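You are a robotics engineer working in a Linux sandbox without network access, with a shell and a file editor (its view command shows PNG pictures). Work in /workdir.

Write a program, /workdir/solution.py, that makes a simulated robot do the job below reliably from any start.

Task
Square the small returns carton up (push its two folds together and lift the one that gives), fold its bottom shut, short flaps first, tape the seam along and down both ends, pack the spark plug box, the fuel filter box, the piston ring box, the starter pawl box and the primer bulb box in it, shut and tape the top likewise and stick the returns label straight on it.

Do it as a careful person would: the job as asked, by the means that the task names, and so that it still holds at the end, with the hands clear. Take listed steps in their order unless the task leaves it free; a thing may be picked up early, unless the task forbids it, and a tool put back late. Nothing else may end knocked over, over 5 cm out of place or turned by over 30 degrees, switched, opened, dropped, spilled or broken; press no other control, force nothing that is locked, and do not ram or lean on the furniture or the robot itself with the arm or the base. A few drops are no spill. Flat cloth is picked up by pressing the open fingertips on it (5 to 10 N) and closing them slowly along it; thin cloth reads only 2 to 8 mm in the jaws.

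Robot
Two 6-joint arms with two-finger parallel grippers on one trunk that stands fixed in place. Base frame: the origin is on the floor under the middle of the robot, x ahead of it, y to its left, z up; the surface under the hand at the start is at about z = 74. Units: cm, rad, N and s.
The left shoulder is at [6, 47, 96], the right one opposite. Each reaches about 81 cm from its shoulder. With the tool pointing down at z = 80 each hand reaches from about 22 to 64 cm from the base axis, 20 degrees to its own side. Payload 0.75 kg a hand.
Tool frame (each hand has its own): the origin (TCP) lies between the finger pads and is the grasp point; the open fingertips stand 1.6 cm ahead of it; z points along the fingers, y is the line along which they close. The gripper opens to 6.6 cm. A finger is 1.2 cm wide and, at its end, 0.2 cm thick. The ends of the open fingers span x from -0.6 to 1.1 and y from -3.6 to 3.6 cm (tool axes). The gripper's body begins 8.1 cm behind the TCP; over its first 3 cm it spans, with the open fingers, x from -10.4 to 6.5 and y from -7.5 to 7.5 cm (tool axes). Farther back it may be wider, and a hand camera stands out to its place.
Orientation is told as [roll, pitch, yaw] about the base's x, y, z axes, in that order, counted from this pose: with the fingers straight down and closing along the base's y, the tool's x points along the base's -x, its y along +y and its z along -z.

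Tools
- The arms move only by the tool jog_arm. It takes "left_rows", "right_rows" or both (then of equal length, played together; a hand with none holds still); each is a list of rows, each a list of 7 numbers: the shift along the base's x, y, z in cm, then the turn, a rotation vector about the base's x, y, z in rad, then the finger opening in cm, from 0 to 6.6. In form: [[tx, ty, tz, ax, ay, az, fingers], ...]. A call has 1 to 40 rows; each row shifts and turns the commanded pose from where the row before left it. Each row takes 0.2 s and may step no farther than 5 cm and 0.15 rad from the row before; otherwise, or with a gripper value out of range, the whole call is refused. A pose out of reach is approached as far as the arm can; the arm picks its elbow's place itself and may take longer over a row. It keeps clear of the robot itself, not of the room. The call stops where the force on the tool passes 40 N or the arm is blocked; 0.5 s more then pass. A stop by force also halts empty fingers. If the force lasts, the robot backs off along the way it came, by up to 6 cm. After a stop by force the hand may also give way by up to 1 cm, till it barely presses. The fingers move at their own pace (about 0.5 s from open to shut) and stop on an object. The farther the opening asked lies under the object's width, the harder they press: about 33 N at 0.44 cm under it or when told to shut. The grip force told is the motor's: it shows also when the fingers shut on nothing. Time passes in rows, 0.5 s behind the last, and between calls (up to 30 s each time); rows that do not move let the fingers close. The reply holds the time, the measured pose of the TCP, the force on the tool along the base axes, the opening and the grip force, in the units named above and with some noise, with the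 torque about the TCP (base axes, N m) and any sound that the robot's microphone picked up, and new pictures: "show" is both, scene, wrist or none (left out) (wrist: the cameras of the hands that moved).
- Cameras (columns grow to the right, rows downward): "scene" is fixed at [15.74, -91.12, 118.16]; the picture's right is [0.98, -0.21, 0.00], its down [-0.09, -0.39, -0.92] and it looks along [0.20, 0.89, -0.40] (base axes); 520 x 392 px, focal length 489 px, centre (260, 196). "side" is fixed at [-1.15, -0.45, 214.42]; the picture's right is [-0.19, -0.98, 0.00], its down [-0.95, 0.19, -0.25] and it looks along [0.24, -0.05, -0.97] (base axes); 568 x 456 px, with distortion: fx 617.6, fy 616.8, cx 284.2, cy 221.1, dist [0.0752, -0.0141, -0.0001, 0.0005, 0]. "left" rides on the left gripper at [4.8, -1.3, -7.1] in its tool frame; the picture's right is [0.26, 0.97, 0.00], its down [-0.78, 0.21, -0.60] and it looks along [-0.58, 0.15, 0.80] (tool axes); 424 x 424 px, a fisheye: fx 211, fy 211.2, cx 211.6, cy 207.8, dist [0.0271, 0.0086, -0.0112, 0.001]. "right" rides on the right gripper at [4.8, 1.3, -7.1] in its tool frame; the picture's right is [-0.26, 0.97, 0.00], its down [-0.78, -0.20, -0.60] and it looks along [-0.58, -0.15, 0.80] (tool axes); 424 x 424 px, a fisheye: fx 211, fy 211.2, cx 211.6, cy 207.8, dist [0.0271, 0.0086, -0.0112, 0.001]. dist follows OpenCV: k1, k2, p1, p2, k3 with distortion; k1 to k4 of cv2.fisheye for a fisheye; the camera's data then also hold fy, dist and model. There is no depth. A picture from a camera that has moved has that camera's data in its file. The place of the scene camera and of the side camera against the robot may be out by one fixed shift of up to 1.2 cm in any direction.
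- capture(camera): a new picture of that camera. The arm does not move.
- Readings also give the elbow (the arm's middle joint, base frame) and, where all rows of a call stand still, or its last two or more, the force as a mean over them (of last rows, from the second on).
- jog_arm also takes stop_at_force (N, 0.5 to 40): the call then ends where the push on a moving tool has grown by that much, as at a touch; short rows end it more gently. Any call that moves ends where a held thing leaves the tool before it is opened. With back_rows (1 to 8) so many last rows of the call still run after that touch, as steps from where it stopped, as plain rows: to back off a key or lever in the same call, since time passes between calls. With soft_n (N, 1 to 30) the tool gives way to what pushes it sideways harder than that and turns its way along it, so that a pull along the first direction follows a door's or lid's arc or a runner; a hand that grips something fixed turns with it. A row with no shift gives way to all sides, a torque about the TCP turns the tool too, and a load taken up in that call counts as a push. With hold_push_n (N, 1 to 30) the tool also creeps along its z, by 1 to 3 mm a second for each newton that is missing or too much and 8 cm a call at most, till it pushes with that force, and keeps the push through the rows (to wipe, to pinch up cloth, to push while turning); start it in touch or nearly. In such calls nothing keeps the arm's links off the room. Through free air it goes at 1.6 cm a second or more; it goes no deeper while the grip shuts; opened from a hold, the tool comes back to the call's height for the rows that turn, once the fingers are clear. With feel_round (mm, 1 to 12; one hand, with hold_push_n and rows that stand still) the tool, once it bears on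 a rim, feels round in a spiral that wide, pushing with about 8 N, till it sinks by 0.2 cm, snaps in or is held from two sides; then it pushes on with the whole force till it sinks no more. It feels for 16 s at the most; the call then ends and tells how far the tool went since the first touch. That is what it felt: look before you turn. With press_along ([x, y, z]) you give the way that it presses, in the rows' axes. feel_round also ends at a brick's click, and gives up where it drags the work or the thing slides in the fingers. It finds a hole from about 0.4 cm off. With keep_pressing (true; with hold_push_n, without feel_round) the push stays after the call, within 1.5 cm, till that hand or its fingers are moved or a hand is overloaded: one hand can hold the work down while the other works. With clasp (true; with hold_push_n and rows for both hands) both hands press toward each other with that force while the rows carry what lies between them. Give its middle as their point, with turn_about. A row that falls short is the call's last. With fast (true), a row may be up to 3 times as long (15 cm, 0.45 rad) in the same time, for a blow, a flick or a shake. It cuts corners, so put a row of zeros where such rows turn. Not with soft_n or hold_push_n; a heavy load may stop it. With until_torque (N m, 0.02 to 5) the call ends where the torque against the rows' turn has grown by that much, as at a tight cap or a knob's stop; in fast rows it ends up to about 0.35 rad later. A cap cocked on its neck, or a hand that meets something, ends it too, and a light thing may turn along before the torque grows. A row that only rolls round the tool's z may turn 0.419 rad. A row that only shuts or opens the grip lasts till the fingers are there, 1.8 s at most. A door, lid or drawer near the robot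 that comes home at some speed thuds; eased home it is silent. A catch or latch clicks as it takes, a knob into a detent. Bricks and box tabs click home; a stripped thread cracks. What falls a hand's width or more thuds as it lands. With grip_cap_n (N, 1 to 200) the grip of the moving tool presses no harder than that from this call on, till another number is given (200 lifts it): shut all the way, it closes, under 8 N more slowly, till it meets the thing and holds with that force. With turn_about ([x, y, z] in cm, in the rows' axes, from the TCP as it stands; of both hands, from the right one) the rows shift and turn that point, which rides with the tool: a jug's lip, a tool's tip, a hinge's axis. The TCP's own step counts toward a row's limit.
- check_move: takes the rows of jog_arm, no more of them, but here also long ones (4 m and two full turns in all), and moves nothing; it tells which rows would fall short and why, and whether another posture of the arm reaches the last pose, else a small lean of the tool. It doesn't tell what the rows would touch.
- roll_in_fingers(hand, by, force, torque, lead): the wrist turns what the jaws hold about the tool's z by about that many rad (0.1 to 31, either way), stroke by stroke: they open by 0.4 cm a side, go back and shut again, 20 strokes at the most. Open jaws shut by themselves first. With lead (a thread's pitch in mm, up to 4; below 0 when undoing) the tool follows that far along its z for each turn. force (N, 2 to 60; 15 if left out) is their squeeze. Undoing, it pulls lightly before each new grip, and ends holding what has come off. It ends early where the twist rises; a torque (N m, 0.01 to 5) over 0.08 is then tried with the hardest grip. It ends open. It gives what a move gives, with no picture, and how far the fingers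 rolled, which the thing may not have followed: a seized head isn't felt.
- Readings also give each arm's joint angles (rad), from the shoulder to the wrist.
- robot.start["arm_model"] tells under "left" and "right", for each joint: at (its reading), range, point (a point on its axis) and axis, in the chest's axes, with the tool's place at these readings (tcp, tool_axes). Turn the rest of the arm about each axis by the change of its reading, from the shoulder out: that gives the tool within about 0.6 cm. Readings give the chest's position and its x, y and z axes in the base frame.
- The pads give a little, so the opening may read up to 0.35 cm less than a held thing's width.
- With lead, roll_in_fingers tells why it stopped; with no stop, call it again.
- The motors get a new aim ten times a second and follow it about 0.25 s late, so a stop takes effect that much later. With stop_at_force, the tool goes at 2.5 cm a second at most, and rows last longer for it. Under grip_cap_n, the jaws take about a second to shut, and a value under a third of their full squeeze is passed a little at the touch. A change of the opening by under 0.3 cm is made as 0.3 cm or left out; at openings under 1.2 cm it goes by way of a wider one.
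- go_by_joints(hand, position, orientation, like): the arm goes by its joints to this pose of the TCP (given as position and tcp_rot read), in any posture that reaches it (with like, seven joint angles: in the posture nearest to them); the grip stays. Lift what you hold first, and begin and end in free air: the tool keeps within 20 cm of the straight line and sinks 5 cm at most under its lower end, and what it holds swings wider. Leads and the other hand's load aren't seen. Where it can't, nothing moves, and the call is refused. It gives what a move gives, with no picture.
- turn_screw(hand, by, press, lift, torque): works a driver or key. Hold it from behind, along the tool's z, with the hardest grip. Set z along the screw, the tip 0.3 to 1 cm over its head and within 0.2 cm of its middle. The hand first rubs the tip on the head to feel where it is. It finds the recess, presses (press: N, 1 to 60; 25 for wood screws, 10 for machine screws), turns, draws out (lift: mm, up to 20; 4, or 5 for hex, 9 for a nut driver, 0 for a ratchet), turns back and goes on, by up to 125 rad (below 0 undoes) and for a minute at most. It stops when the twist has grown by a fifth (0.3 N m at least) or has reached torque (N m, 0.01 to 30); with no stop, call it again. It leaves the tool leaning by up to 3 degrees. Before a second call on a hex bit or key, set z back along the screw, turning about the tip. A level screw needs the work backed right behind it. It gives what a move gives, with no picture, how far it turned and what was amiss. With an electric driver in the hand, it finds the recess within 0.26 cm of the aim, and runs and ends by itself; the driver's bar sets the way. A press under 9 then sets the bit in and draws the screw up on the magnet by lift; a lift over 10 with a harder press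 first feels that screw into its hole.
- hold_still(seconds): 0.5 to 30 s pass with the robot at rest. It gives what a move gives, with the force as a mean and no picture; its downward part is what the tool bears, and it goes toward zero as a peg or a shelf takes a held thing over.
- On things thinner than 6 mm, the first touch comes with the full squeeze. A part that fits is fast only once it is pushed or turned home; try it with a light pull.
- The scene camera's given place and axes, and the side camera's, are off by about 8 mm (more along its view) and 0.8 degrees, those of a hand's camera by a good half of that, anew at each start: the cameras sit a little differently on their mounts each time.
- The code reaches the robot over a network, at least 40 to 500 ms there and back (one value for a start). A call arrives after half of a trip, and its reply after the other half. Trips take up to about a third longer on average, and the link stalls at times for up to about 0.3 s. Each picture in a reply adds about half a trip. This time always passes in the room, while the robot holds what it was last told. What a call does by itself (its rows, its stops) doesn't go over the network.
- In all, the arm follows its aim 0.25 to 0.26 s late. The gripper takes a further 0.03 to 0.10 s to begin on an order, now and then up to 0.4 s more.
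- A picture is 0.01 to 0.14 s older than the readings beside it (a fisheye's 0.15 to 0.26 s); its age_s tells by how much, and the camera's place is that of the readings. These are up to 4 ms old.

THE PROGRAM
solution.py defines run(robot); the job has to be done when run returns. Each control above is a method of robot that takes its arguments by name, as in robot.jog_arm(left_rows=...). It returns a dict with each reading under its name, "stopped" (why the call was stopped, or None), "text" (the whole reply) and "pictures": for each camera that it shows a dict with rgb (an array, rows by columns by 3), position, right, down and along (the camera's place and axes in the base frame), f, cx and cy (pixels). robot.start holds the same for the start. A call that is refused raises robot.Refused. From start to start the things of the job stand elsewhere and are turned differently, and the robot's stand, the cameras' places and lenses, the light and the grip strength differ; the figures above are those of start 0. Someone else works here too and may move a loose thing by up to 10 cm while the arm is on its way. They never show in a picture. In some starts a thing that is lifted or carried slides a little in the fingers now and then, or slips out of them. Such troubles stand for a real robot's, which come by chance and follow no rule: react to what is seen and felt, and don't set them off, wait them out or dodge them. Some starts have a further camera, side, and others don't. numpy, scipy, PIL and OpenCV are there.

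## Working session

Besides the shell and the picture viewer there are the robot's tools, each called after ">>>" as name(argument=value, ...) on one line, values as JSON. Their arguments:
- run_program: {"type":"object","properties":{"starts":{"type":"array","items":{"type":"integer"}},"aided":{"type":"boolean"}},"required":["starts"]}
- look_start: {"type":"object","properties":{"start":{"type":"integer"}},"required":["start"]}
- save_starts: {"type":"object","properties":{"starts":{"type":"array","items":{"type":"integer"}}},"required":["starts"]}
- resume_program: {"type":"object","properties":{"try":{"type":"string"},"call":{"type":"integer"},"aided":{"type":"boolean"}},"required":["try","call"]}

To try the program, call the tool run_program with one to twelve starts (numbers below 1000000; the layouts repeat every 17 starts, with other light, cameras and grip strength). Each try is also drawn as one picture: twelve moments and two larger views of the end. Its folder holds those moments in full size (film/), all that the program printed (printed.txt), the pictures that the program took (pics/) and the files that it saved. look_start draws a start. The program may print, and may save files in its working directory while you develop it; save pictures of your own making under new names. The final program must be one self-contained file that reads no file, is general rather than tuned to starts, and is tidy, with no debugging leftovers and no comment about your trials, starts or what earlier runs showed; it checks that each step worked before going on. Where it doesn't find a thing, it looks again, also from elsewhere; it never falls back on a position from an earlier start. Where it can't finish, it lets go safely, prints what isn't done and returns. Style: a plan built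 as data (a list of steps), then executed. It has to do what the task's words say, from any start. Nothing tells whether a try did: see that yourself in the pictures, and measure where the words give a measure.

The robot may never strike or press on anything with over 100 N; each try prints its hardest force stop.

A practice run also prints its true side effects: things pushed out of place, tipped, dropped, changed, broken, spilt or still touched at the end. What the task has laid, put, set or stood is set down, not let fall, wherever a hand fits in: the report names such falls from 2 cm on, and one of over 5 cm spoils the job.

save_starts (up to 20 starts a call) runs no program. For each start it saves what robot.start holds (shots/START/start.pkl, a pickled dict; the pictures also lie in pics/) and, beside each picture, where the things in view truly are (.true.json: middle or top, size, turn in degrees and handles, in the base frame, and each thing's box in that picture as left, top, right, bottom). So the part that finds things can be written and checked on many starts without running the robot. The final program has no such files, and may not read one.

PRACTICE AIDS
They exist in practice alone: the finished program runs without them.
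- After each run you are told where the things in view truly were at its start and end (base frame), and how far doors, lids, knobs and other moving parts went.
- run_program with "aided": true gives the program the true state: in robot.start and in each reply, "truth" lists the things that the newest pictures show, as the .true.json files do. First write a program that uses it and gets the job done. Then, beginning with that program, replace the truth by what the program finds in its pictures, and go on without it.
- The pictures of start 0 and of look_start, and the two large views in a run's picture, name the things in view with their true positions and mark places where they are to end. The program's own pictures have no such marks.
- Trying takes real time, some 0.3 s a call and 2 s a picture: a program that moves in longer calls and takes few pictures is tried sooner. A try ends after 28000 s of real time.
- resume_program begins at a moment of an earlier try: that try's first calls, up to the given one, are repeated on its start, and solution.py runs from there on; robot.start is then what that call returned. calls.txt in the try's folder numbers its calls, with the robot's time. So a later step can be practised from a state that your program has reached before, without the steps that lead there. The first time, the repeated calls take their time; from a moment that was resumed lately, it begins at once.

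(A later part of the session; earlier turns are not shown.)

View /workdir/runs/062_start20/film.png

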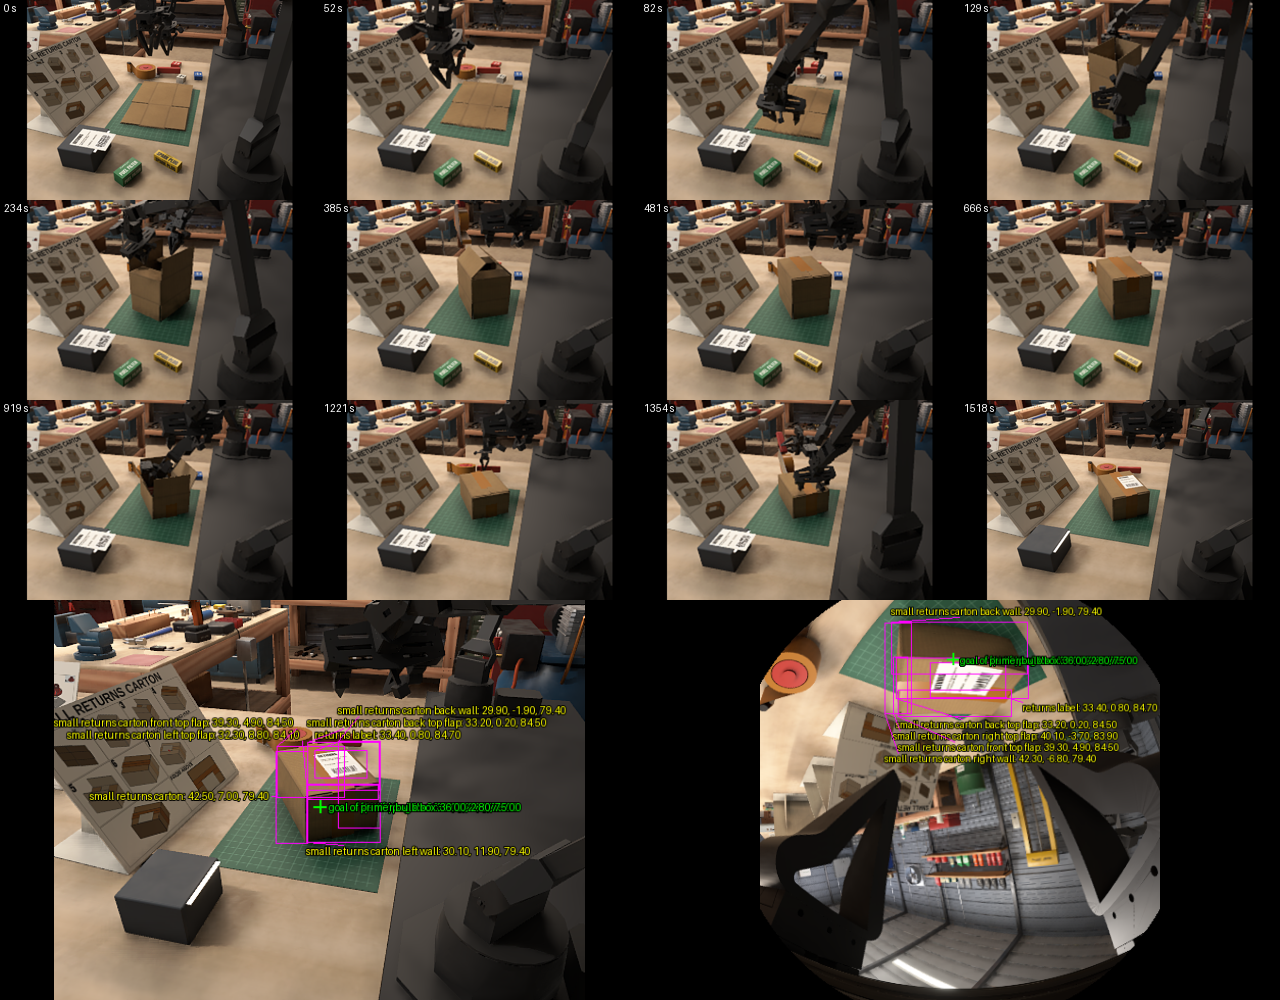

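>>> run_program(starts=[34,36,38,39,40,42,44,46,47,48,49,50], aided=true)

```text
start 34: the program ran to its end; ended at 1406 s after 723 calls; force stops 0; side effects: none; picture: runs/063_start34/film.png
truly, at the start (base frame, cm): small returns carton middle [45.1, 3.2, 74.4], turned -96.0 degrees; spark plug box middle [31.5, 33.0, 75.3], turned 164.0 degrees; small returns carton inside top [40.7, 3.6, 82.0], turned -96.0 degrees; fuel filter box middle [41.8, 29.2, 75.7], turned -172.0 degrees; piston ring box middle [31.0, -32.0, 75.0], turned -162.0 degrees; starter pawl box middle [32.7, -45.3, 75.2], turned -3.0 degrees; primer bulb box middle [44.4, -26.9, 75.6], turned -94.0 degrees; returns label middle [57.5, 33.2, 81.5], turned -53.0 degrees; small returns carton back bottom flap middle [34.8, -10.9, 75.3], turned to 0.0 degrees (shut 90.0, open 0.0); small returns carton back wall middle [43.6, -11.8, 75.3], turned to 178.0 degrees (shut 90.0, open 0.0); small returns carton front bottom flap middle [36.2, 4.0, 74.4], turned to 0.0 degrees (shut 90.0, open 0.0); small returns carton left bottom flap middle [37.0, 7.5, 75.0], turned to 0.0 degrees (shut 90.0, open 0.0); small returns carton back top flap middle [52.5, -12.6, 75.3], turned to 0.0 degrees (shut 90.0, open 0.0); small returns carton left wall middle [45.4, 6.6, 75.0], turned to 2.0 degrees (shut 90.0, open 0.0); small returns carton front top flap middle [53.9, 2.3, 74.4], turned to 0.0 degrees (shut 90.0, open 0.0); small returns carton left top flap middle [53.9, 5.8, 75.0], turned to 0.0 degrees (shut 90.0, open 0.0)
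truly, at the end (base frame, cm): small returns carton middle [45.4, 7.6, 79.4], turned -58.0 degrees; spark plug box middle [42.5, 3.4, 75.8], turned 31.0 degrees; small returns carton inside top [38.9, 3.6, 75.0], turned -58.0 degrees; starter pawl box middle [39.0, -3.7, 76.1], turned -147.0 degrees; primer bulb box middle [34.6, 0.9, 76.1], turned 122.0 degrees; returns label middle [36.4, 1.4, 84.7], turned -147.0 degrees; small returns carton left top flap middle [35.2, 9.7, 84.0], turned to 92.0 degrees (shut 90.0, open 0.0); small returns carton left wall middle [33.1, 12.8, 79.4], turned to 87.9 degrees (shut 90.0, open 0.0); small returns carton back top flap middle [35.9, 1.1, 84.5], turned to 90.3 degrees (shut 90.0, open 0.0); small returns carton right top flap middle [42.8, -3.0, 84.0], turned to 92.0 degrees (shut 90.0, open 0.0); small returns carton front top flap middle [42.1, 5.6, 84.5], turned to 90.3 degrees (shut 90.0, open 0.0); small returns carton back wall middle [32.6, -0.9, 79.4], turned to 92.1 degrees (shut 90.0, open 0.0); small returns carton right wall middle [44.9, -6.1, 79.4], turned to 87.9 degrees (shut 90.0, open 0.0); small returns carton left bottom flap middle [35.2, 9.7, 74.7], turned to 89.7 degrees (shut 90.0, open 0.0); small returns carton back bottom flap middle [35.9, 1.1, 74.4], turned to 90.0 degrees (shut 90.0, open 0.0); small returns carton front bottom flap middle [42.1, 5.6, 74.4], turned to 90.0 degrees (shut 90.0, open 0.0)
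truly, parts that move: small returns carton back bottom flap turns from 90 (shut) to 0 (open) degrees: 0 at the start, -1.5 to 90.4 on the way, 90 at the end; small returns carton back wall turns from 90 (shut) to 0 (open) degrees: 178 at the start, 45 to 178 on the way, 92.1 at the end; small returns carton front bottom flap turns from 90 (shut) to 0 (open) degrees: 0 at the start, -1.4 to 90.5 on the way, 90 at the end; small returns carton left bottom flap turns from 90 (shut) to 0 (open) degrees: 0 at the start, 0 to 153.4 on the way, 89.7 at the end; small returns carton back top flap turns from 90 (shut) to 0 (open) degrees: 0 at the start, -53.6 to 90.4 on the way, 90.3 at the end; small returns carton left wall turns from 90 (shut) to 0 (open) degrees: 2 at the start, 2 to 135 on the way, 87.9 at the end; small returns carton front top flap turns from 90 (shut) to 0 (open) degrees: 0 at the start, -47.8 to 90.5 on the way, 90.3 at the end; small returns carton left top flap turns from 90 (shut) to 0 (open) degrees: 0 at the start, 0 to 151.7 on the way, 92 at the end
ready[mat [43.  1.]] stand[a73] square[a99] short1[/87/89; /88/93; /93/93] long1[/52/50] tape1[ok|###......; ok|ok] spread[/-24/-21] short2[/93/92] long2[/53/53] tape2[ok|####.....; ok|ok] END label3 #723 t1406

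start 36: the program ran to its end; ended at 1469 s after 722 calls; force stops 0; side effects: none; picture: runs/063_start36/film.png
truly, at the start (base frame, cm): spark plug box middle [42.3, 27.4, 75.3], turned 0.0 degrees; small returns carton inside top [40.1, 5.0, 82.0], turned -104.0 degrees; fuel filter box middle [36.3, 40.3, 75.7], turned 101.0 degrees; piston ring box middle [32.3, -28.7, 75.0], turned -71.0 degrees; starter pawl box middle [37.2, -44.3, 75.2], turned -83.0 degrees; primer bulb box middle [41.4, -25.3, 75.6], turned -69.0 degrees; returns label middle [57.6, 35.9, 81.5], turned -70.0 degrees; small returns carton left bottom flap middle [37.0, 9.4, 75.0], turned to 0.0 degrees (shut 90.0, open 0.0); small returns carton back bottom flap middle [32.2, -8.4, 75.3], turned to 0.0 degrees (shut 90.0, open 0.0); small returns carton right bottom flap middle [31.7, -11.9, 74.6], turned to -0.0 degrees (shut 90.0, open 0.0); small returns carton front bottom flap middle [35.8, 6.1, 74.4], turned to 0.0 degrees (shut 90.0, open 0.0); small returns carton left wall middle [45.3, 7.3, 75.0], turned to 2.0 degrees (shut 90.0, open 0.0); small returns carton back wall middle [40.8, -10.6, 75.3], turned to 178.0 degrees (shut 90.0, open 0.0); small returns carton right wall middle [39.9, -14.0, 74.6], turned to 2.0 degrees (shut 90.0, open 0.0); small returns carton left top flap middle [53.5, 5.3, 75.0], turned to 0.0 degrees (shut 90.0, open 0.0); small returns carton back top flap middle [49.4, -12.8, 75.3], turned to 0.0 degrees (shut 90.0, open 0.0)
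truly, at the end (base frame, cm): small returns carton middle [35.3, -1.9, 79.4], turned 122.0 degrees; spark plug box middle [38.9, 1.8, 75.9], turned 30.0 degrees; fuel filter box middle [40.7, -1.9, 76.5], turned 34.0 degrees; piston ring box middle [48.8, -0.9, 75.9], turned 33.0 degrees; starter pawl box middle [42.1, 8.2, 76.1], turned 32.0 degrees; primer bulb box middle [45.9, 4.4, 76.1], turned -148.0 degrees; returns label middle [57.6, 35.9, 81.5], turned -70.0 degrees; small returns carton left top flap middle [47.5, -6.9, 87.9], turned to 3.9 degrees (shut 90.0, open 0.0); small returns carton right top flap middle [37.9, 8.7, 83.9], turned to 92.9 degrees (shut 90.0, open 0.0); small returns carton front top flap middle [38.5, 0.2, 84.5], turned to 90.6 degrees (shut 90.0, open 0.0); small returns carton right wall middle [35.8, 11.9, 79.4], turned to 87.9 degrees (shut 90.0, open 0.0); small returns carton back top flap middle [44.8, 4.7, 84.5], turned to 90.4 degrees (shut 90.0, open 0.0); small returns carton left wall middle [47.6, -7.1, 79.4], turned to 87.9 degrees (shut 90.0, open 0.0); small returns carton back wall middle [48.1, 6.7, 79.4], turned to 92.1 degrees (shut 90.0, open 0.0); small returns carton front bottom flap middle [38.5, 0.2, 74.4], turned to 90.0 degrees (shut 90.0, open 0.0); small returns carton left bottom flap middle [45.5, -3.9, 74.7], turned to 89.7 degrees (shut 90.0, open 0.0)
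truly, parts that move: small returns carton left bottom flap turns from 90 (shut) to 0 (open) degrees: 0 at the start, 0 to 146.9 on the way, 89.7 at the end; small returns carton back bottom flap turns from 90 (shut) to 0 (open) degrees: 0 at the start, 0 to 90.4 on the way, 90 at the end; small returns carton right bottom flap turns from 90 (shut) to 0 (open) degrees: -0 at the start, -0 to 153.4 on the way, 89.7 at the end; small returns carton front bottom flap turns from 90 (shut) to 0 (open) degrees: 0 at the start, 0 to 90.4 on the way, 90 at the end; small returns carton left wall turns from 90 (shut) to 0 (open) degrees: 2 at the start, 2 to 134.1 on the way, 87.9 at the end; small returns carton back wall turns from 90 (shut) to 0 (open) degrees: 178 at the start, 45.9 to 178 on the way, 92.1 at the end; small returns carton right wall turns from 90 (shut) to 0 (open) degrees: 2 at the start, 2 to 134.1 on the way, 87.9 at the end; small returns carton left top flap turns from 90 (shut) to 0 (open) degrees: 0 at the start, -8 to 14.1 on the way, 3.9 at the end
Trying to tape the top seam: stopped in row 14 (right hand): the arm was blocked; the commanded pose is now the measured one.
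Trying to tape the top seam: the tape gun is not to be seen.
Trying to tape the top seam: the tape gun is not to be seen.
Trying to tape the top seam: the tape gun is not to be seen.
Trying to tape the top seam: the tape gun is not to be seen.
ready[mat [48.  1.]] stand[a73] square[a98] short1[/85/91; /90/93] long1[/49/50] tape1[ok|###......; ok|ok] spread[/-22/-22] short2[/69/4; MISSEEN [-0.  -0.1] yaw-0 ang-1 flap82 s0.46; /92/-1; MISSEEN [ 0.  -0.1] yaw0 ang-1 flap83 s0.48; /92/-2; MISSEEN [ 0.  -0.1] yaw0 ang-1 flap101 s0.48] long2[/49/53] 
GAVE UP tape2 #720: #572 stopped in row 14 (right hand): the arm was blocked; the com ; ####.....|.........; ####.....|........#; ####.....|........#; ####.....|........# END tape2 #722 t1469

start 38: the program ran to its end; ended at 1479 s after 734 calls; force stops 0; side effects: rt gun is still touched; picture: runs/063_start38/film.png
truly, at the start (base frame, cm): small returns carton middle [44.0, 10.3, 74.4], turned -84.0 degrees; spark plug box middle [36.2, 46.0, 75.3], turned 42.0 degrees; small returns carton inside top [39.6, 9.8, 82.0], turned -84.0 degrees; fuel filter box middle [29.5, 30.5, 75.7], turned -3.0 degrees; piston ring box middle [29.7, -22.9, 75.0], turned 47.0 degrees; starter pawl box middle [32.0, -32.2, 75.2], turned 131.0 degrees; primer bulb box middle [40.9, -22.3, 75.6], turned -67.0 degrees; returns label middle [60.4, 35.5, 81.5], turned -61.0 degrees; small returns carton back bottom flap middle [36.9, -5.6, 75.3], turned to 0.0 degrees (shut 90.0, open 0.0); small returns carton back wall middle [45.7, -4.6, 75.3], turned to 178.0 degrees (shut 90.0, open 0.0); small returns carton left bottom flap middle [35.2, 12.8, 75.0], turned to 0.0 degrees (shut 90.0, open 0.0); small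 returns carton left wall middle [43.6, 13.7, 75.0], turned to 2.0 degrees (shut 90.0, open 0.0); small returns carton front bottom flap middle [35.2, 9.3, 74.4], turned to 0.0 degrees (shut 90.0, open 0.0); small returns carton left top flap middle [52.0, 14.7, 75.0], turned to 0.0 degrees (shut 90.0, open 0.0); small returns carton back top flap middle [54.5, -3.6, 75.3], turned to 0.0 degrees (shut 90.0, open 0.0); small returns carton front top flap middle [52.8, 11.3, 74.4], turned to 0.0 degrees (shut 90.0, open 0.0)
truly, at the end (base frame, cm): small returns carton middle [45.4, 6.7, 79.4], turned -54.0 degrees; spark plug box middle [42.6, 2.0, 75.9], turned -147.0 degrees; small returns carton inside top [39.2, 2.2, 75.0], turned -54.0 degrees; fuel filter box middle [40.2, 6.3, 76.5], turned -143.0 degrees; piston ring box middle [32.0, 4.2, 75.9], turned -51.0 degrees; starter pawl box middle [39.6, -4.6, 76.1], turned 35.0 degrees; returns label middle [60.4, 35.5, 81.5], turned -61.0 degrees; red tape gun middle [55.2, -29.2, 106.5], turned -177.0 degrees; small returns carton left top flap middle [35.1, 8.0, 83.9], turned to 93.2 degrees (shut 90.0, open 0.0); small returns carton left wall middle [32.8, 11.0, 79.4], turned to 87.5 degrees (shut 90.0, open 0.0); small returns carton front top flap middle [42.3, 4.4, 84.5], turned to 90.4 degrees (shut 90.0, open 0.0); small returns carton back top flap middle [36.4, -0.6, 84.5], turned to 90.4 degrees (shut 90.0, open 0.0); small returns carton left bottom flap middle [35.1, 8.0, 74.7], turned to 89.7 degrees (shut 90.0, open 0.0); small returns carton back wall middle [33.3, -2.8, 79.4], turned to 92.5 degrees (shut 90.0, open 0.0); small returns carton front bottom flap middle [42.3, 4.4, 74.4], turned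 to 90.1 degrees (shut 90.0, open 0.0); small returns carton back bottom flap middle [36.4, -0.6, 74.4], turned to 90.1 degrees (shut 90.0, open 0.0)
truly, parts that move: small returns carton back bottom flap turns from 90 (shut) to 0 (open) degrees: 0 at the start, -1.5 to 90.4 on the way, 90.1 at the end; small returns carton back wall turns from 90 (shut) to 0 (open) degrees: 178 at the start, 46.6 to 178 on the way, 92.5 at the end; small returns carton left bottom flap turns from 90 (shut) to 0 (open) degrees: 0 at the start, 0 to 148.8 on the way, 89.7 at the end; small returns carton left wall turns from 90 (shut) to 0 (open) degrees: 2 at the start, 2 to 133.4 on the way, 87.5 at the end; small returns carton front bottom flap turns from 90 (shut) to 0 (open) degrees: 0 at the start, -1.4 to 90.4 on the way, 90.1 at the end; small returns carton left top flap turns from 90 (shut) to 0 (open) degrees: 0 at the start, 0 to 153.9 on the way, 93.2 at the end; small returns carton back top flap turns from 90 (shut) to 0 (open) degrees: 0 at the start, -65 to 90.4 on the way, 90.4 at the end; small returns carton front top flap turns from 90 (shut) to 0 (open) degrees: 0 at the start, -60.2 to 90.4 on the way, 90.4 at the end
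Trying to pack the starter pawl box: the starter pawl box does not get down to the carton's floor.
Trying to pack the starter pawl box: the starter pawl box does not get down to the carton's floor.
ready[mat [42.  6.]] stand[a73] square[a97] short1[/89/86; /91/93] long1[/53/50] tape1[ok|###......; ok|ok] spread[/-23/-17; /-31/-28] short2[/93/94] long2[/53/50] 
CRASHED tape2 #734: ValueError("axes don't match array") ok|####.....; GUN MISSEEN [ 0.1 -0.4  0.3] s0.49; gun slid [ 0.8 -0.8  0.9]; ##.######|ok END tape2 #734 t1479

start 39: the program ran to its end; ended at 1402 s after 725 calls; force stops 0; side effects: none; picture: runs/063_start39/film.png
truly, at the start (base frame, cm): small returns carton middle [48.0, 1.0, 74.4], turned -115.0 degrees; spark plug box middle [34.9, 33.7, 75.3], turned -127.0 degrees; small returns carton inside top [44.0, 2.9, 82.0], turned -115.0 degrees; fuel filter box middle [44.3, 36.3, 75.7], turned -160.0 degrees; piston ring box middle [35.0, -25.8, 75.0], turned -96.0 degrees; starter pawl box middle [37.1, -46.1, 75.2], turned 17.0 degrees; primer bulb box middle [37.5, -38.0, 75.6], turned 86.0 degrees; returns label middle [61.9, 33.6, 81.5], turned -85.0 degrees; small returns carton back bottom flap middle [33.6, -8.8, 75.3], turned to 0.0 degrees (shut 90.0, open 0.0); small returns carton back wall middle [41.6, -12.6, 75.3], turned to 178.0 degrees (shut 90.0, open 0.0); small returns carton left bottom flap middle [41.9, 7.8, 75.0], turned to 0.0 degrees (shut 90.0, open 0.0); small returns carton back top flap middle [49.6, -16.4, 75.3], turned to 0.0 degrees (shut 90.0, open 0.0); small returns carton front bottom flap middle [40.0, 4.8, 74.4], turned to 0.0 degrees (shut 90.0, open 0.0); small returns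 carton left wall middle [49.5, 4.2, 75.0], turned to 2.0 degrees (shut 90.0, open 0.0); small returns carton front top flap middle [56.1, -2.8, 74.4], turned to 0.0 degrees (shut 90.0, open 0.0); small returns carton left top flap middle [57.2, 0.5, 75.0], turned to 0.0 degrees (shut 90.0, open 0.0)
truly, at the end (base frame, cm): small returns carton middle [48.1, 7.3, 79.4], turned -58.0 degrees; spark plug box middle [44.7, 3.0, 75.8], turned -151.0 degrees; small returns carton inside top [41.6, 3.2, 75.0], turned -58.0 degrees; fuel filter box middle [42.8, 7.4, 76.5], turned 34.0 degrees; piston ring box middle [35.2, 6.1, 75.9], turned 124.0 degrees; starter pawl box middle [41.5, -3.4, 76.1], turned 30.0 degrees; primer bulb box middle [37.2, 0.4, 76.1], turned -148.0 degrees; returns label middle [38.9, 1.2, 84.7], turned -147.0 degrees; small returns carton left top flap middle [37.9, 9.3, 84.0], turned to 92.2 degrees (shut 90.0, open 0.0); small returns carton back top flap middle [38.6, 0.7, 84.5], turned to 90.3 degrees (shut 90.0, open 0.0); small returns carton right top flap middle [45.6, -3.3, 83.9], turned to 93.0 degrees (shut 90.0, open 0.0); small returns carton left wall middle [35.8, 12.4, 79.4], turned to 87.8 degrees (shut 90.0, open 0.0); small returns carton back wall middle [35.4, -1.3, 79.4], turned to 92.2 degrees (shut 90.0, open 0.0); small returns carton front top flap middle [44.9, 5.3, 84.5], turned to 90.3 degrees (shut 90.0, open 0.0); small returns carton right wall middle [47.7, -6.5, 79.4], turned to 87.8 degrees (shut 90.0, open 0.0); small returns carton left bottom flap middle [37.9, 9.3, 74.7], turned to 89.7 degrees (shut 90.0, open 0.0)
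truly, parts that move: small returns carton back bottom flap turns from 90 (shut) to 0 (open) degrees: 0 at the start, -1.2 to 90.3 on the way, 90 at the end; small returns carton back wall turns from 90 (shut) to 0 (open) degrees: 178 at the start, 47.8 to 178 on the way, 92.2 at the end; small returns carton left bottom flap turns from 90 (shut) to 0 (open) degrees: 0 at the start, 0 to 148.4 on the way, 89.7 at the end; small returns carton back top flap turns from 90 (shut) to 0 (open) degrees: 0 at the start, -51.1 to 90.4 on the way, 90.3 at the end; small returns carton front bottom flap turns from 90 (shut) to 0 (open) degrees: 0 at the start, -1.3 to 90.3 on the way, 90 at the end; small returns carton left wall turns from 90 (shut) to 0 (open) degrees: 2 at the start, 2 to 132.2 on the way, 87.8 at the end; small returns carton front top flap turns from 90 (shut) to 0 (open) degrees: 0 at the start, -50.7 to 90.4 on the way, 90.3 at the end; small returns carton left top flap turns from 90 (shut) to 0 (open) degrees: 0 at the start, 0 to 152.1 on the way, 92.2 at the end
ready[mat [47.  1.]] stand[a72] square[a96] short1[/90/90] long1[/52/48] tape1[ok|####.....; ok|ok] spread[/-23/-23] short2[/93/92] long2[/53/51] tape2[ok|####....#; ok|ok] END label3 #725 t1402

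start 40: the program ran to its end; ended at 1738 s after 921 calls; force stops 1, the hardest at 40 N; side effects: none; picture: runs/063_start40/film.png
truly, at the start (base frame, cm): small returns carton middle [45.4, 12.6, 74.4], turned -76.0 degrees; spark plug box middle [31.7, 45.7, 75.3], turned 146.0 degrees; small returns carton inside top [41.1, 11.5, 82.0], turned -76.0 degrees; fuel filter box middle [40.7, 32.1, 75.7], turned -123.0 degrees; piston ring box middle [31.5, -22.4, 75.0], turned -79.0 degrees; starter pawl box middle [30.8, -31.2, 75.2], turned -94.0 degrees; primer bulb box middle [37.8, -39.0, 75.6], turned 86.0 degrees; returns label middle [52.6, 39.0, 81.5], turned -121.0 degrees; small returns carton left bottom flap middle [36.3, 13.8, 75.0], turned to 0.0 degrees (shut 90.0, open 0.0); small returns carton back bottom flap middle [40.6, -4.2, 75.3], turned to 0.0 degrees (shut 90.0, open 0.0); small returns carton left wall middle [44.5, 16.0, 75.0], turned to 2.0 degrees (shut 90.0, open 0.0); small returns carton front bottom flap middle [36.8, 10.3, 74.4], turned to 0.0 degrees (shut 90.0, open 0.0); small returns carton back wall middle [49.2, -1.9, 75.3], turned to 178.0 degrees (shut 90.0, open 0.0); small returns carton left top flap middle [52.8, 18.1, 75.0], turned to 0.0 degrees (shut 90.0, open 0.0); label feeder middle [54.8, 37.7, 77.7], turned -121.0 degrees; small returns carton front top flap middle [54.0, 14.8, 74.4], turned to 0.0 degrees (shut 90.0, open 0.0)
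truly, at the end (base frame, cm): small returns carton middle [46.1, 7.6, 79.4], turned -56.0 degrees; spark plug box middle [43.5, 2.1, 76.1], turned 31.0 degrees; small returns carton inside top [39.8, 3.3, 75.0], turned -56.0 degrees; fuel filter box middle [40.7, 7.4, 76.5], turned -144.0 degrees; piston ring box middle [33.2, 5.3, 75.9], turned 35.0 degrees; primer bulb box middle [35.6, 0.3, 76.1], turned 34.0 degrees; returns label middle [37.3, 1.5, 84.7], turned -146.0 degrees; small returns carton left top flap middle [35.9, 9.2, 84.0], turned to 91.5 degrees (shut 90.0, open 0.0); small returns carton back top flap middle [36.9, 0.6, 84.5], turned to 90.4 degrees (shut 90.0, open 0.0); small returns carton left wall middle [33.7, 12.3, 79.4], turned to 87.5 degrees (shut 90.0, open 0.0); small returns carton right top flap middle [44.0, -3.2, 84.0], turned to 92.2 degrees (shut 90.0, open 0.0); small returns carton back wall middle [33.8, -1.5, 79.4], turned to 92.5 degrees (shut 90.0, open 0.0); small returns carton front top flap middle [43.0, 5.4, 84.5], turned to 90.3 degrees (shut 90.0, open 0.0); small returns carton right wall middle [46.2, -6.2, 79.4], turned to 87.5 degrees (shut 90.0, open 0.0); small returns carton left bottom flap middle [35.9, 9.2, 74.7], turned to 89.7 degrees (shut 90.0, open 0.0); small returns carton back bottom flap middle [36.9, 0.6, 74.4], turned to 90.0 degrees (shut 90.0, open 0.0)
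truly, parts that move: small returns carton left bottom flap turns from 90 (shut) to 0 (open) degrees: 0 at the start, 0 to 151.1 on the way, 89.7 at the end; small returns carton back bottom flap turns from 90 (shut) to 0 (open) degrees: 0 at the start, -1.5 to 90.4 on the way, 90 at the end; small returns carton left wall turns from 90 (shut) to 0 (open) degrees: 2 at the start, 2 to 135 on the way, 87.5 at the end; small returns carton front bottom flap turns from 90 (shut) to 0 (open) degrees: 0 at the start, -1.4 to 90.4 on the way, 90 at the end; small returns carton back wall turns from 90 (shut) to 0 (open) degrees: 178 at the start, 45 to 178 on the way, 92.5 at the end; small returns carton left top flap turns from 90 (shut) to 0 (open) degrees: 0 at the start, 0 to 151.3 on the way, 91.5 at the end; small returns carton front top flap turns from 90 (shut) to 0 (open) degrees: 0 at the start, -47.7 to 90.4 on the way, 90.3 at the end; small returns carton right bottom flap turns from 90 (shut) to 0 (open) degrees: -0 at the start, -0 to 145.8 on the way, 89.9 at the end
Trying to push the flat carton open: stopped in row 7 (right hand): the force on the tool passed its limit at 40 N (the readings are from after the stop); the commanded pose is now the measured one.
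Trying to tape the bottom seam: stopped in row 39 (right hand): the held thing left the tool; the commanded pose is now the measured one.
Trying to pack the spark plug box: stopped in row 4 (left hand): the held thing left the tool; the commanded pose is now the measured one.
ready[mat [42.  6.]] open[moved flat c [ 0.3 -0.  -0.9]; moved flat c [ 0.3 -0.  -0.9]; moved flat c [ 0.2  0.  -1. ]; #86 stopped in row 7 (right hand): the force on the tool passed  ; moved flat c [ 0.2 -0.  -0.9]; moved flat c [ 0.2  0.  -0.2]; moved flat c [ 0.2  0.  -0.9]; moved flat c [ 0.2  0.  -1.1]] stand[a73] square[a99] short1[/92/89] long1[/53/50] tape1[#269 stopped in row 39 (right hand): the held thing left the tool ; .########|###......; THING MISSEEN tape gun [ 0.5 -1.7 25.3]; moved tape g [ -0.5   1.8 -25.6]; ok|####.....; ok|ok] spread[/-24/-22] spark[#538 stopped in row 4 (left hand): the held thing left the tool;  ; THING MISSEEN spark plug box [ 0.9 -0.6 -0.1]] short2[/93/92] long2[/51/52] tape2[ok|####....#; ok|ok] END label3 #921 t1738

start 42: the program ran to its end; ended at 866 s after 416 calls; force stops 5, the hardest at 42 N; side effects: none; picture: runs/063_start42/film.png
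truly, at the start (base frame, cm): small returns carton middle [42.0, 11.6, 74.4], turned -78.0 degrees; spark plug box middle [28.6, 40.2, 75.3], turned -65.0 degrees; small returns carton inside top [37.6, 10.7, 82.0], turned -78.0 degrees; fuel filter box middle [43.2, 37.0, 75.7], turned -46.0 degrees; piston ring box middle [30.2, -23.0, 75.0], turned -11.0 degrees; starter pawl box middle [29.1, -30.6, 75.2], turned 13.0 degrees; primer bulb box middle [31.9, -41.1, 75.6], turned -17.0 degrees; returns label middle [58.3, 35.8, 81.5], turned -69.0 degrees; small returns carton back bottom flap middle [36.4, -4.9, 75.3], turned to 0.0 degrees (shut 90.0, open 0.0); small returns carton back wall middle [45.1, -3.1, 75.3], turned to 178.0 degrees (shut 90.0, open 0.0); small returns carton front bottom flap middle [33.3, 9.7, 74.4], turned to 0.0 degrees (shut 90.0, open 0.0); small returns carton back top flap middle [53.8, -1.2, 75.3], turned to 0.0 degrees (shut 90.0, open 0.0); small returns carton left bottom flap middle [33.0, 13.3, 75.0], turned to 0.0 degrees (shut 90.0, open 0.0); small returns carton left wall middle [41.3, 15.0, 75.0], turned to 2.0 degrees (shut 90.0, open 0.0); red tape gun middle [53.4, -26.1, 76.9], turned 10.0 degrees; small returns carton front top flap middle [50.7, 13.4, 74.4], turned to 0.0 degrees (shut 90.0, open 0.0)
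truly, at the end (base frame, cm): small returns carton middle [32.4, -2.4, 79.4], turned 122.0 degrees; spark plug box middle [35.3, 2.0, 75.9], turned -147.0 degrees; small returns carton inside top [38.9, 1.7, 75.0], turned 122.0 degrees; fuel filter box middle [50.3, 35.4, 75.7], turned -47.0 degrees; piston ring box middle [30.2, -23.0, 75.0], turned -11.0 degrees; starter pawl box middle [29.1, -30.6, 75.2], turned 13.0 degrees; primer bulb box middle [31.9, -41.1, 75.6], turned -17.0 degrees; returns label middle [58.4, 35.7, 81.5], turned -69.0 degrees; small returns carton right top flap middle [32.8, 11.4, 87.9], turned to -0.0 degrees (shut 90.0, open 0.0); small returns carton front top flap middle [31.3, -3.2, 88.1], turned to -21.1 degrees (shut 90.0, open 0.0); small returns carton left top flap middle [44.8, -7.5, 87.9], turned to 0.0 degrees (shut 90.0, open 0.0); small returns carton right wall middle [32.8, 11.4, 79.4], turned to 87.6 degrees (shut 90.0, open 0.0); small returns carton back top flap middle [46.5, 7.2, 88.0], turned to -25.3 degrees (shut 90.0, open 0.0); small returns carton left wall middle [44.8, -7.5, 79.4], turned to 87.6 degrees (shut 90.0, open 0.0); small returns carton right bottom flap middle [34.9, 8.2, 74.8], turned to 90.0 degrees (shut 90.0, open 0.0); small returns carton back wall middle [45.1, 6.3, 79.4], turned to 92.4 degrees (shut 90.0, open 0.0)
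truly, parts that move: small returns carton back bottom flap turns from 90 (shut) to 0 (open) degrees: 0 at the start, -1.5 to 90.4 on the way, 90.2 at the end; small returns carton back wall turns from 90 (shut) to 0 (open) degrees: 178 at the start, 46.8 to 178 on the way, 92.4 at the end; small returns carton front bottom flap turns from 90 (shut) to 0 (open) degrees: 0 at the start, -1.4 to 90.4 on the way, 90.3 at the end; small returns carton back top flap turns from 90 (shut) to 0 (open) degrees: 0 at the start, -56.2 to 1.4 on the way, -25.3 at the end; small returns carton left bottom flap turns from 90 (shut) to 0 (open) degrees: 0 at the start, 0 to 154 on the way, 90.4 at the end; small returns carton left wall turns from 90 (shut) to 0 (open) degrees: 2 at the start, 2 to 133.2 on the way, 87.6 at the end; small returns carton front top flap turns from 90 (shut) to 0 (open) degrees: 0 at the start, -47.1 to 1.3 on the way, -21.1 at the end; small returns carton left top flap turns from 90 (shut) to 0 (open) degrees: 0 at the start, 0 to 0 on the way, 0 at the end
Trying to pack the fuel filter box: stopped in row 4 (left hand): the force on the tool passed its limit at 40 N (the readings are from after the stop); the commanded pose is now the measured one.
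Trying to pack the fuel filter box: stopped in row 4 (left hand): the force on the tool passed its limit at 40 N (the readings are from after the stop); the commanded pose is now the measured one.
Trying to pack the fuel filter box: stopped in row 4 (left hand): the force on the tool passed its limit at 42 N (the readings are from after the stop); the commanded pose is now the measured one.
Trying to pack the fuel filter box: stopped in row 4 (left hand): the force on the tool passed its limit at 42 N (the readings are from after the stop); the commanded pose is now the measured one.
Trying to pack the fuel filter box: stopped in row 4 (left hand): the force on the tool passed its limit at 42 N (the readings are from after the stop); the commanded pose is now the measured one.
ready[mat [42.  6.]] open[THING MISSEEN flat carton [ 0.4  0.3 -0. ]] stand[a74] square[a98] short1[/93/86; /94/93] long1[/48/48] tape1[ok|###......; ok|ok] spread[/-25/-21] 
GAVE UP fuel #414: moved fuel f [ 7.1 -1.7 -1.5]; #376 stopped in row 4 (left hand): the force on the tool passed i ; #385 stopped in row 4 (left hand): the force on the tool passed i ; #394 stopped in row 4 (left hand): the force on the tool passed i ; #403 stopped in row 4 (left hand): the force on the tool passed i ; #412 stopped in row 4 (left hand): the force on the tool passed i  END fuel #416 t866

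start 44: the program ran to its end; ended at 1403 s after 763 calls; force stops 0; side effects: none; picture: runs/063_start44/film.png
truly, at the start (base frame, cm): small returns carton middle [46.3, 6.5, 74.4], turned -108.0 degrees; spark plug box middle [37.8, 34.9, 75.3], turned 106.0 degrees; small returns carton inside top [42.1, 8.0, 82.0], turned -108.0 degrees; fuel filter box middle [31.4, 31.0, 75.7], turned -97.0 degrees; piston ring box middle [34.5, -25.6, 75.0], turned -96.0 degrees; starter pawl box middle [45.4, -49.0, 75.2], turned -117.0 degrees; primer bulb box middle [51.5, -24.9, 75.6], turned -64.0 degrees; returns label middle [47.6, 37.8, 81.5], turned -115.0 degrees; small returns carton back bottom flap middle [33.2, -4.9, 75.3], turned to 0.0 degrees (shut 90.0, open 0.0); small returns carton right bottom flap middle [32.4, -8.3, 74.6], turned to -0.0 degrees (shut 90.0, open 0.0); small returns carton back wall middle [41.6, -7.7, 75.3], turned to 178.0 degrees (shut 90.0, open 0.0); small returns carton left bottom flap middle [39.4, 12.6, 75.0], turned to 0.0 degrees (shut 90.0, open 0.0); small returns carton back top flap middle [50.0, -10.5, 75.3], turned to 0.0 degrees (shut 90.0, open 0.0); small returns carton front bottom flap middle [37.9, 9.3, 74.4], turned to 0.0 degrees (shut 90.0, open 0.0); small returns carton left wall middle [47.4, 9.9, 75.0], turned to 2.0 degrees (shut 90.0, open 0.0); label feeder middle [50.0, 36.7, 77.7], turned -115.0 degrees
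truly, at the end (base frame, cm): small returns carton middle [48.1, 7.2, 79.4], turned -58.0 degrees; spark plug box middle [45.1, 2.8, 75.8], turned -150.0 degrees; small returns carton inside top [41.6, 3.2, 75.0], turned -58.0 degrees; fuel filter box middle [42.4, 8.1, 76.6], turned 31.0 degrees; piston ring box middle [34.9, 5.8, 75.9], turned -57.0 degrees; starter pawl box middle [41.3, -3.8, 76.1], turned -151.0 degrees; primer bulb box middle [37.3, 0.6, 76.1], turned 121.0 degrees; returns label middle [39.1, 1.6, 84.7], turned -148.0 degrees; small returns carton left top flap middle [38.0, 9.3, 84.1], turned to 90.6 degrees (shut 90.0, open 0.0); small returns carton back top flap middle [38.6, 0.7, 84.5], turned to 90.4 degrees (shut 90.0, open 0.0); small returns carton left wall middle [35.9, 12.5, 79.4], turned to 87.9 degrees (shut 90.0, open 0.0); small returns carton right top flap middle [45.5, -3.4, 84.0], turned to 92.4 degrees (shut 90.0, open 0.0); small returns carton back wall middle [35.3, -1.3, 79.4], turned to 92.1 degrees (shut 90.0, open 0.0); small returns carton front top flap middle [44.9, 5.2, 84.5], turned to 90.3 degrees (shut 90.0, open 0.0); small returns carton right wall middle [47.6, -6.6, 79.4], turned to 87.9 degrees (shut 90.0, open 0.0); small returns carton left bottom flap middle [38.0, 9.3, 74.7], turned to 89.7 degrees (shut 90.0, open 0.0)
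truly, parts that move: small returns carton back bottom flap turns from 90 (shut) to 0 (open) degrees: 0 at the start, -1.5 to 90.4 on the way, 90 at the end; small returns carton right bottom flap turns from 90 (shut) to 0 (open) degrees: -0 at the start, -0 to 153.1 on the way, 89.7 at the end; small returns carton back wall turns from 90 (shut) to 0 (open) degrees: 178 at the start, 45 to 178 on the way, 92.1 at the end; small returns carton left bottom flap turns from 90 (shut) to 0 (open) degrees: 0 at the start, 0 to 145.2 on the way, 89.7 at the end; small returns carton back top flap turns from 90 (shut) to 0 (open) degrees: 0 at the start, -53.6 to 90.4 on the way, 90.4 at the end; small returns carton front bottom flap turns from 90 (shut) to 0 (open) degrees: 0 at the start, -1.4 to 90.4 on the way, 90.1 at the end; small returns carton left wall turns from 90 (shut) to 0 (open) degrees: 2 at the start, 2 to 135 on the way, 87.9 at the end; small returns carton left top flap turns from 90 (shut) to 0 (open) degrees: 0 at the start, 0 to 149.4 on the way, 90.6 at the end
ready[mat [48.  1.]] open[THING MISSEEN flat carton [ 0.4 -0.1  0.2]] stand[a72] square[a99] short1[/86/89; /88/93] long1[/53/47] tape1[ok|####.....; ok|ok] spread[/-25/-22] short2[/93/91] long2[/51/50] tape2[ok|####....#; ok|ok] END label3 #763 t1403

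start 46: the program ran to its end; ended at 637 s after 349 calls; force stops 0; side effects: none; picture: runs/063_start46/film.png
truly, at the start (base frame, cm): small returns carton middle [46.9, 3.4, 74.4], turned -99.0 degrees; spark plug box middle [33.7, 37.6, 75.3], turned 95.0 degrees; small returns carton inside top [42.5, 4.1, 82.0], turned -99.0 degrees; fuel filter box middle [43.1, 39.8, 75.7], turned 118.0 degrees; piston ring box middle [33.6, -28.5, 75.0], turned -3.0 degrees; starter pawl box middle [36.0, -36.9, 75.2], turned -170.0 degrees; primer bulb box middle [35.7, -45.6, 75.6], turned 133.0 degrees; returns label middle [62.3, 34.2, 81.5], turned -98.0 degrees; small returns carton back bottom flap middle [35.7, -10.0, 75.3], turned to 0.0 degrees (shut 90.0, open 0.0); small returns carton back wall middle [44.4, -11.4, 75.3], turned to 178.0 degrees (shut 90.0, open 0.0); small returns carton left bottom flap middle [39.0, 8.2, 75.0], turned to 0.0 degrees (shut 90.0, open 0.0); small returns carton left wall middle [47.4, 6.8, 75.0], turned to 2.0 degrees (shut 90.0, open 0.0); small returns carton front bottom flap middle [38.1, 4.8, 74.4], turned to 0.0 degrees (shut 90.0, open 0.0); small returns carton back top flap middle [53.2, -12.9, 75.3], turned to 0.0 degrees (shut 90.0, open 0.0); small returns carton left top flap middle [55.8, 5.5, 75.0], turned to 0.0 degrees (shut 90.0, open 0.0); label feeder middle [64.8, 33.8, 77.7], turned -98.0 degrees
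truly, at the end (base frame, cm): small returns carton middle [48.8, 5.9, 86.8], turned 122.0 degrees; spark plug box middle [33.7, 37.6, 75.3], turned 95.0 degrees; small returns carton inside top [42.3, 1.9, 91.3], turned 122.0 degrees; fuel filter box middle [43.1, 39.8, 75.7], turned 118.0 degrees; piston ring box middle [33.6, -28.5, 75.0], turned -3.0 degrees; starter pawl box middle [36.0, -36.9, 75.2], turned -170.0 degrees; primer bulb box middle [35.7, -45.6, 75.6], turned 133.0 degrees; returns label middle [62.3, 34.2, 81.5], turned -98.0 degrees; small returns carton right bottom flap middle [38.1, 8.2, 91.4], turned to 92.4 degrees (shut 90.0, open 0.0); small returns carton right wall middle [36.2, 11.5, 86.8], turned to 88.1 degrees (shut 90.0, open 0.0); small returns carton back bottom flap middle [38.7, 0.2, 91.9], turned to 90.2 degrees (shut 90.0, open 0.0); small returns carton left bottom flap middle [46.1, -4.1, 91.5], turned to 90.0 degrees (shut 90.0, open 0.0); small returns carton back wall middle [35.5, -1.8, 86.8], turned to 91.9 degrees (shut 90.0, open 0.0); small returns carton front bottom flap middle [45.5, 3.9, 91.9], turned to 90.3 degrees (shut 90.0, open 0.0); small returns carton left wall middle [48.1, -7.4, 86.8], turned to 88.1 degrees (shut 90.0, open 0.0); small returns carton right top flap middle [36.2, 11.5, 78.4], turned to -0.0 degrees (shut 90.0, open 0.0)
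truly, parts that move: small returns carton back bottom flap turns from 90 (shut) to 0 (open) degrees: 0 at the start, -1.5 to 90.3 on the way, 90.2 at the end; small returns carton back wall turns from 90 (shut) to 0 (open) degrees: 178 at the start, 46.1 to 178 on the way, 91.9 at the end; small returns carton left bottom flap turns from 90 (shut) to 0 (open) degrees: 0 at the start, 0 to 145.7 on the way, 90 at the end; small returns carton left wall turns from 90 (shut) to 0 (open) degrees: 2 at the start, 2 to 133.9 on the way, 88.1 at the end; small returns carton front bottom flap turns from 90 (shut) to 0 (open) degrees: 0 at the start, -1.4 to 90.4 on the way, 90.3 at the end; small returns carton back top flap turns from 90 (shut) to 0 (open) degrees: 0 at the start, 0 to 1.6 on the way, 0.5 at the end; small returns carton left top flap turns from 90 (shut) to 0 (open) degrees: 0 at the start, 0 to 0 on the way, 0 at the end; small returns carton front top flap turns from 90 (shut) to 0 (open) degrees: 0 at the start, 0 to 2 on the way, -0 at the end
Trying to tape the bottom seam: stopped in row 8 (right hand): the held thing left the tool; the commanded pose is now the measured one.
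Trying to tape the bottom seam: the tape gun is not to be seen.
Trying to tape the bottom seam: the tape gun is not to be seen.
Trying to tape the bottom seam: the tape gun is not to be seen.
Trying to tape the bottom seam: the tape gun is not to be seen.
ready[mat [47.  1.]] stand[a73] square[a98] short1[/86/86; /89/93] long1[/53/52] 
GAVE UP tape1 #347: #176 stopped in row 8 (right hand): the held thing left the tool; ; ok|###......; .......##|ok; .......##|ok; .......##|ok END tape1 #349 t637

start 47: the program ran to its end; ended at 1469 s after 719 calls; force stops 0; side effects: none; picture: runs/063_start47/film.png
truly, at the start (base frame, cm): spark plug box middle [33.6, 31.4, 75.3], turned 58.0 degrees; small returns carton inside top [39.9, 3.4, 82.0], turned -74.0 degrees; fuel filter box middle [47.8, 33.1, 75.7], turned 40.0 degrees; piston ring box middle [34.9, -24.6, 75.0], turned 81.0 degrees; starter pawl box middle [35.5, -43.7, 75.2], turned -138.0 degrees; primer bulb box middle [37.3, -32.5, 75.6], turned 146.0 degrees; returns label middle [61.8, 31.7, 81.5], turned -59.0 degrees; small returns carton back bottom flap middle [39.7, -12.2, 75.3], turned to 0.0 degrees (shut 90.0, open 0.0); small returns carton right bottom flap middle [41.0, -15.5, 74.6], turned to -0.0 degrees (shut 90.0, open 0.0); small returns carton front bottom flap middle [35.7, 2.2, 74.4], turned to 0.0 degrees (shut 90.0, open 0.0); small returns carton back wall middle [48.3, -9.8, 75.3], turned to 178.0 degrees (shut 90.0, open 0.0); small returns carton left bottom flap middle [35.1, 5.7, 75.0], turned to 0.0 degrees (shut 90.0, open 0.0); small returns carton right wall middle [49.2, -13.2, 74.6], turned to 2.0 degrees (shut 90.0, open 0.0); small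 returns carton left wall middle [43.3, 8.0, 75.0], turned to 2.0 degrees (shut 90.0, open 0.0); small returns carton back top flap middle [56.8, -7.4, 75.3], turned to 0.0 degrees (shut 90.0, open 0.0); small returns carton right top flap middle [57.4, -10.9, 74.6], turned to -0.0 degrees (shut 90.0, open 0.0)
truly, at the end (base frame, cm): small returns carton middle [49.0, 7.1, 79.4], turned -56.0 degrees; spark plug box middle [45.7, 2.7, 75.8], turned 35.0 degrees; small returns carton inside top [42.6, 2.8, 75.0], turned -56.0 degrees; fuel filter box middle [43.1, 7.9, 76.6], turned 34.0 degrees; starter pawl box middle [43.0, -4.0, 76.1], turned -145.0 degrees; primer bulb box middle [38.3, 0.0, 76.1], turned -56.0 degrees; returns label middle [40.4, 0.7, 84.7], turned -148.0 degrees; small returns carton left top flap middle [38.7, 8.8, 83.9], turned to 93.0 degrees (shut 90.0, open 0.0); small returns carton back top flap middle [39.6, 0.3, 84.5], turned to 90.4 degrees (shut 90.0, open 0.0); small returns carton left wall middle [36.5, 11.9, 79.4], turned to 88.0 degrees (shut 90.0, open 0.0); small returns carton right top flap middle [46.7, -3.6, 83.9], turned to 92.6 degrees (shut 90.0, open 0.0); small returns carton back wall middle [36.4, -1.8, 79.4], turned to 92.0 degrees (shut 90.0, open 0.0); small returns carton front top flap middle [45.8, 5.0, 84.5], turned to 90.3 degrees (shut 90.0, open 0.0); small returns carton right wall middle [48.9, -6.7, 79.4], turned to 88.0 degrees (shut 90.0, open 0.0); small returns carton left bottom flap middle [38.7, 8.8, 74.7], turned to 89.7 degrees (shut 90.0, open 0.0); small returns carton back bottom flap middle [39.6, 0.3, 74.4], turned to 90.0 degrees (shut 90.0, open 0.0)
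truly, parts that move: small returns carton back bottom flap turns from 90 (shut) to 0 (open) degrees: 0 at the start, -1.5 to 90.3 on the way, 90 at the end; small returns carton right bottom flap turns from 90 (shut) to 0 (open) degrees: -0 at the start, -0 to 148.4 on the way, 89.7 at the end; small returns carton front bottom flap turns from 90 (shut) to 0 (open) degrees: 0 at the start, -1.4 to 90.3 on the way, 90 at the end; small returns carton back wall turns from 90 (shut) to 0 (open) degrees: 178 at the start, 46 to 178 on the way, 92 at the end; small returns carton left bottom flap turns from 90 (shut) to 0 (open) degrees: 0 at the start, 0 to 148 on the way, 89.7 at the end; small returns carton right wall turns from 90 (shut) to 0 (open) degrees: 2 at the start, 2 to 134 on the way, 88 at the end; small returns carton left wall turns from 90 (shut) to 0 (open) degrees: 2 at the start, 2 to 134 on the way, 88 at the end; small returns carton back top flap turns from 90 (shut) to 0 (open) degrees: 0 at the start, -51.1 to 90.5 on the way, 90.4 at the end
ready[mat [47.  1.]] stand[a74] square[a98] short1[/90/90] long1[/50/49] tape1[ok|###......; gun slid [-0.   0.1  1.4]; ok|ok] spread[/-24/-22] spark[moved spark  [ 7.1  0.5 -1.7]] short2[/93/93] long2[/51/52] tape2[ok|####.....; ok|ok] END label3 #719 t1469

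start 48: the program ran to its end; ended at 1563 s after 749 calls; force stops 0; side effects: none; picture: runs/063_start48/film.png
truly, at the start (base frame, cm): small returns carton middle [39.2, 8.9, 74.4], turned -92.0 degrees; spark plug box middle [35.2, 41.1, 75.3], turned 30.0 degrees; small returns carton inside top [34.8, 9.1, 82.0], turned -92.0 degrees; fuel filter box middle [45.0, 34.6, 75.7], turned 51.0 degrees; piston ring box middle [34.9, -24.2, 75.0], turned -24.0 degrees; starter pawl box middle [32.8, -31.9, 75.2], turned 12.0 degrees; primer bulb box middle [52.5, -24.2, 75.6], turned -77.0 degrees; returns label middle [61.4, 34.3, 81.5], turned -68.0 degrees; small returns carton back wall middle [38.8, -6.1, 75.3], turned to 178.0 degrees (shut 90.0, open 0.0); small returns carton back bottom flap middle [29.9, -5.8, 75.3], turned to 0.0 degrees (shut 90.0, open 0.0); small returns carton back top flap middle [47.7, -6.3, 75.3], turned to 0.0 degrees (shut 90.0, open 0.0); small returns carton front bottom flap middle [30.4, 9.2, 74.4], turned to 0.0 degrees (shut 90.0, open 0.0); small returns carton left wall middle [39.3, 12.4, 75.0], turned to 2.0 degrees (shut 90.0, open 0.0); small returns carton left bottom flap middle [30.9, 12.7, 75.0], turned to 0.0 degrees (shut 90.0, open 0.0); small returns carton front top flap middle [48.1, 8.7, 74.4], turned to 0.0 degrees (shut 90.0, open 0.0); small returns carton left top flap middle [47.8, 12.2, 75.0], turned to 0.0 degrees (shut 90.0, open 0.0)
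truly, at the end (base frame, cm): small returns carton middle [48.5, 6.9, 79.4], turned -58.0 degrees; spark plug box middle [45.4, 2.6, 75.8], turned -151.0 degrees; fuel filter box middle [43.2, 7.2, 76.6], turned -146.0 degrees; piston ring box middle [35.9, 5.4, 75.9], turned -147.0 degrees; starter pawl box middle [42.1, -3.9, 76.1], turned 36.0 degrees; primer bulb box middle [37.8, 0.2, 76.1], turned 122.0 degrees; returns label middle [39.5, 1.0, 84.7], turned -148.0 degrees; small returns carton left top flap middle [38.3, 9.0, 83.9], turned to 92.6 degrees (shut 90.0, open 0.0); small returns carton back top flap middle [39.0, 0.4, 84.5], turned to 90.3 degrees (shut 90.0, open 0.0); small returns carton left wall middle [36.2, 12.1, 79.4], turned to 88.0 degrees (shut 90.0, open 0.0); small returns carton right top flap middle [45.9, -3.7, 84.0], turned to 91.3 degrees (shut 90.0, open 0.0); small returns carton back wall middle [35.8, -1.6, 79.4], turned to 92.0 degrees (shut 90.0, open 0.0); small returns carton front top flap middle [45.3, 4.9, 84.5], turned to 90.3 degrees (shut 90.0, open 0.0); small returns carton right wall middle [48.1, -6.8, 79.4], turned to 88.0 degrees (shut 90.0, open 0.0); small returns carton left bottom flap middle [38.3, 9.0, 74.7], turned to 89.7 degrees (shut 90.0, open 0.0); small returns carton back bottom flap middle [39.0, 0.4, 74.4], turned to 90.0 degrees (shut 90.0, open 0.0)
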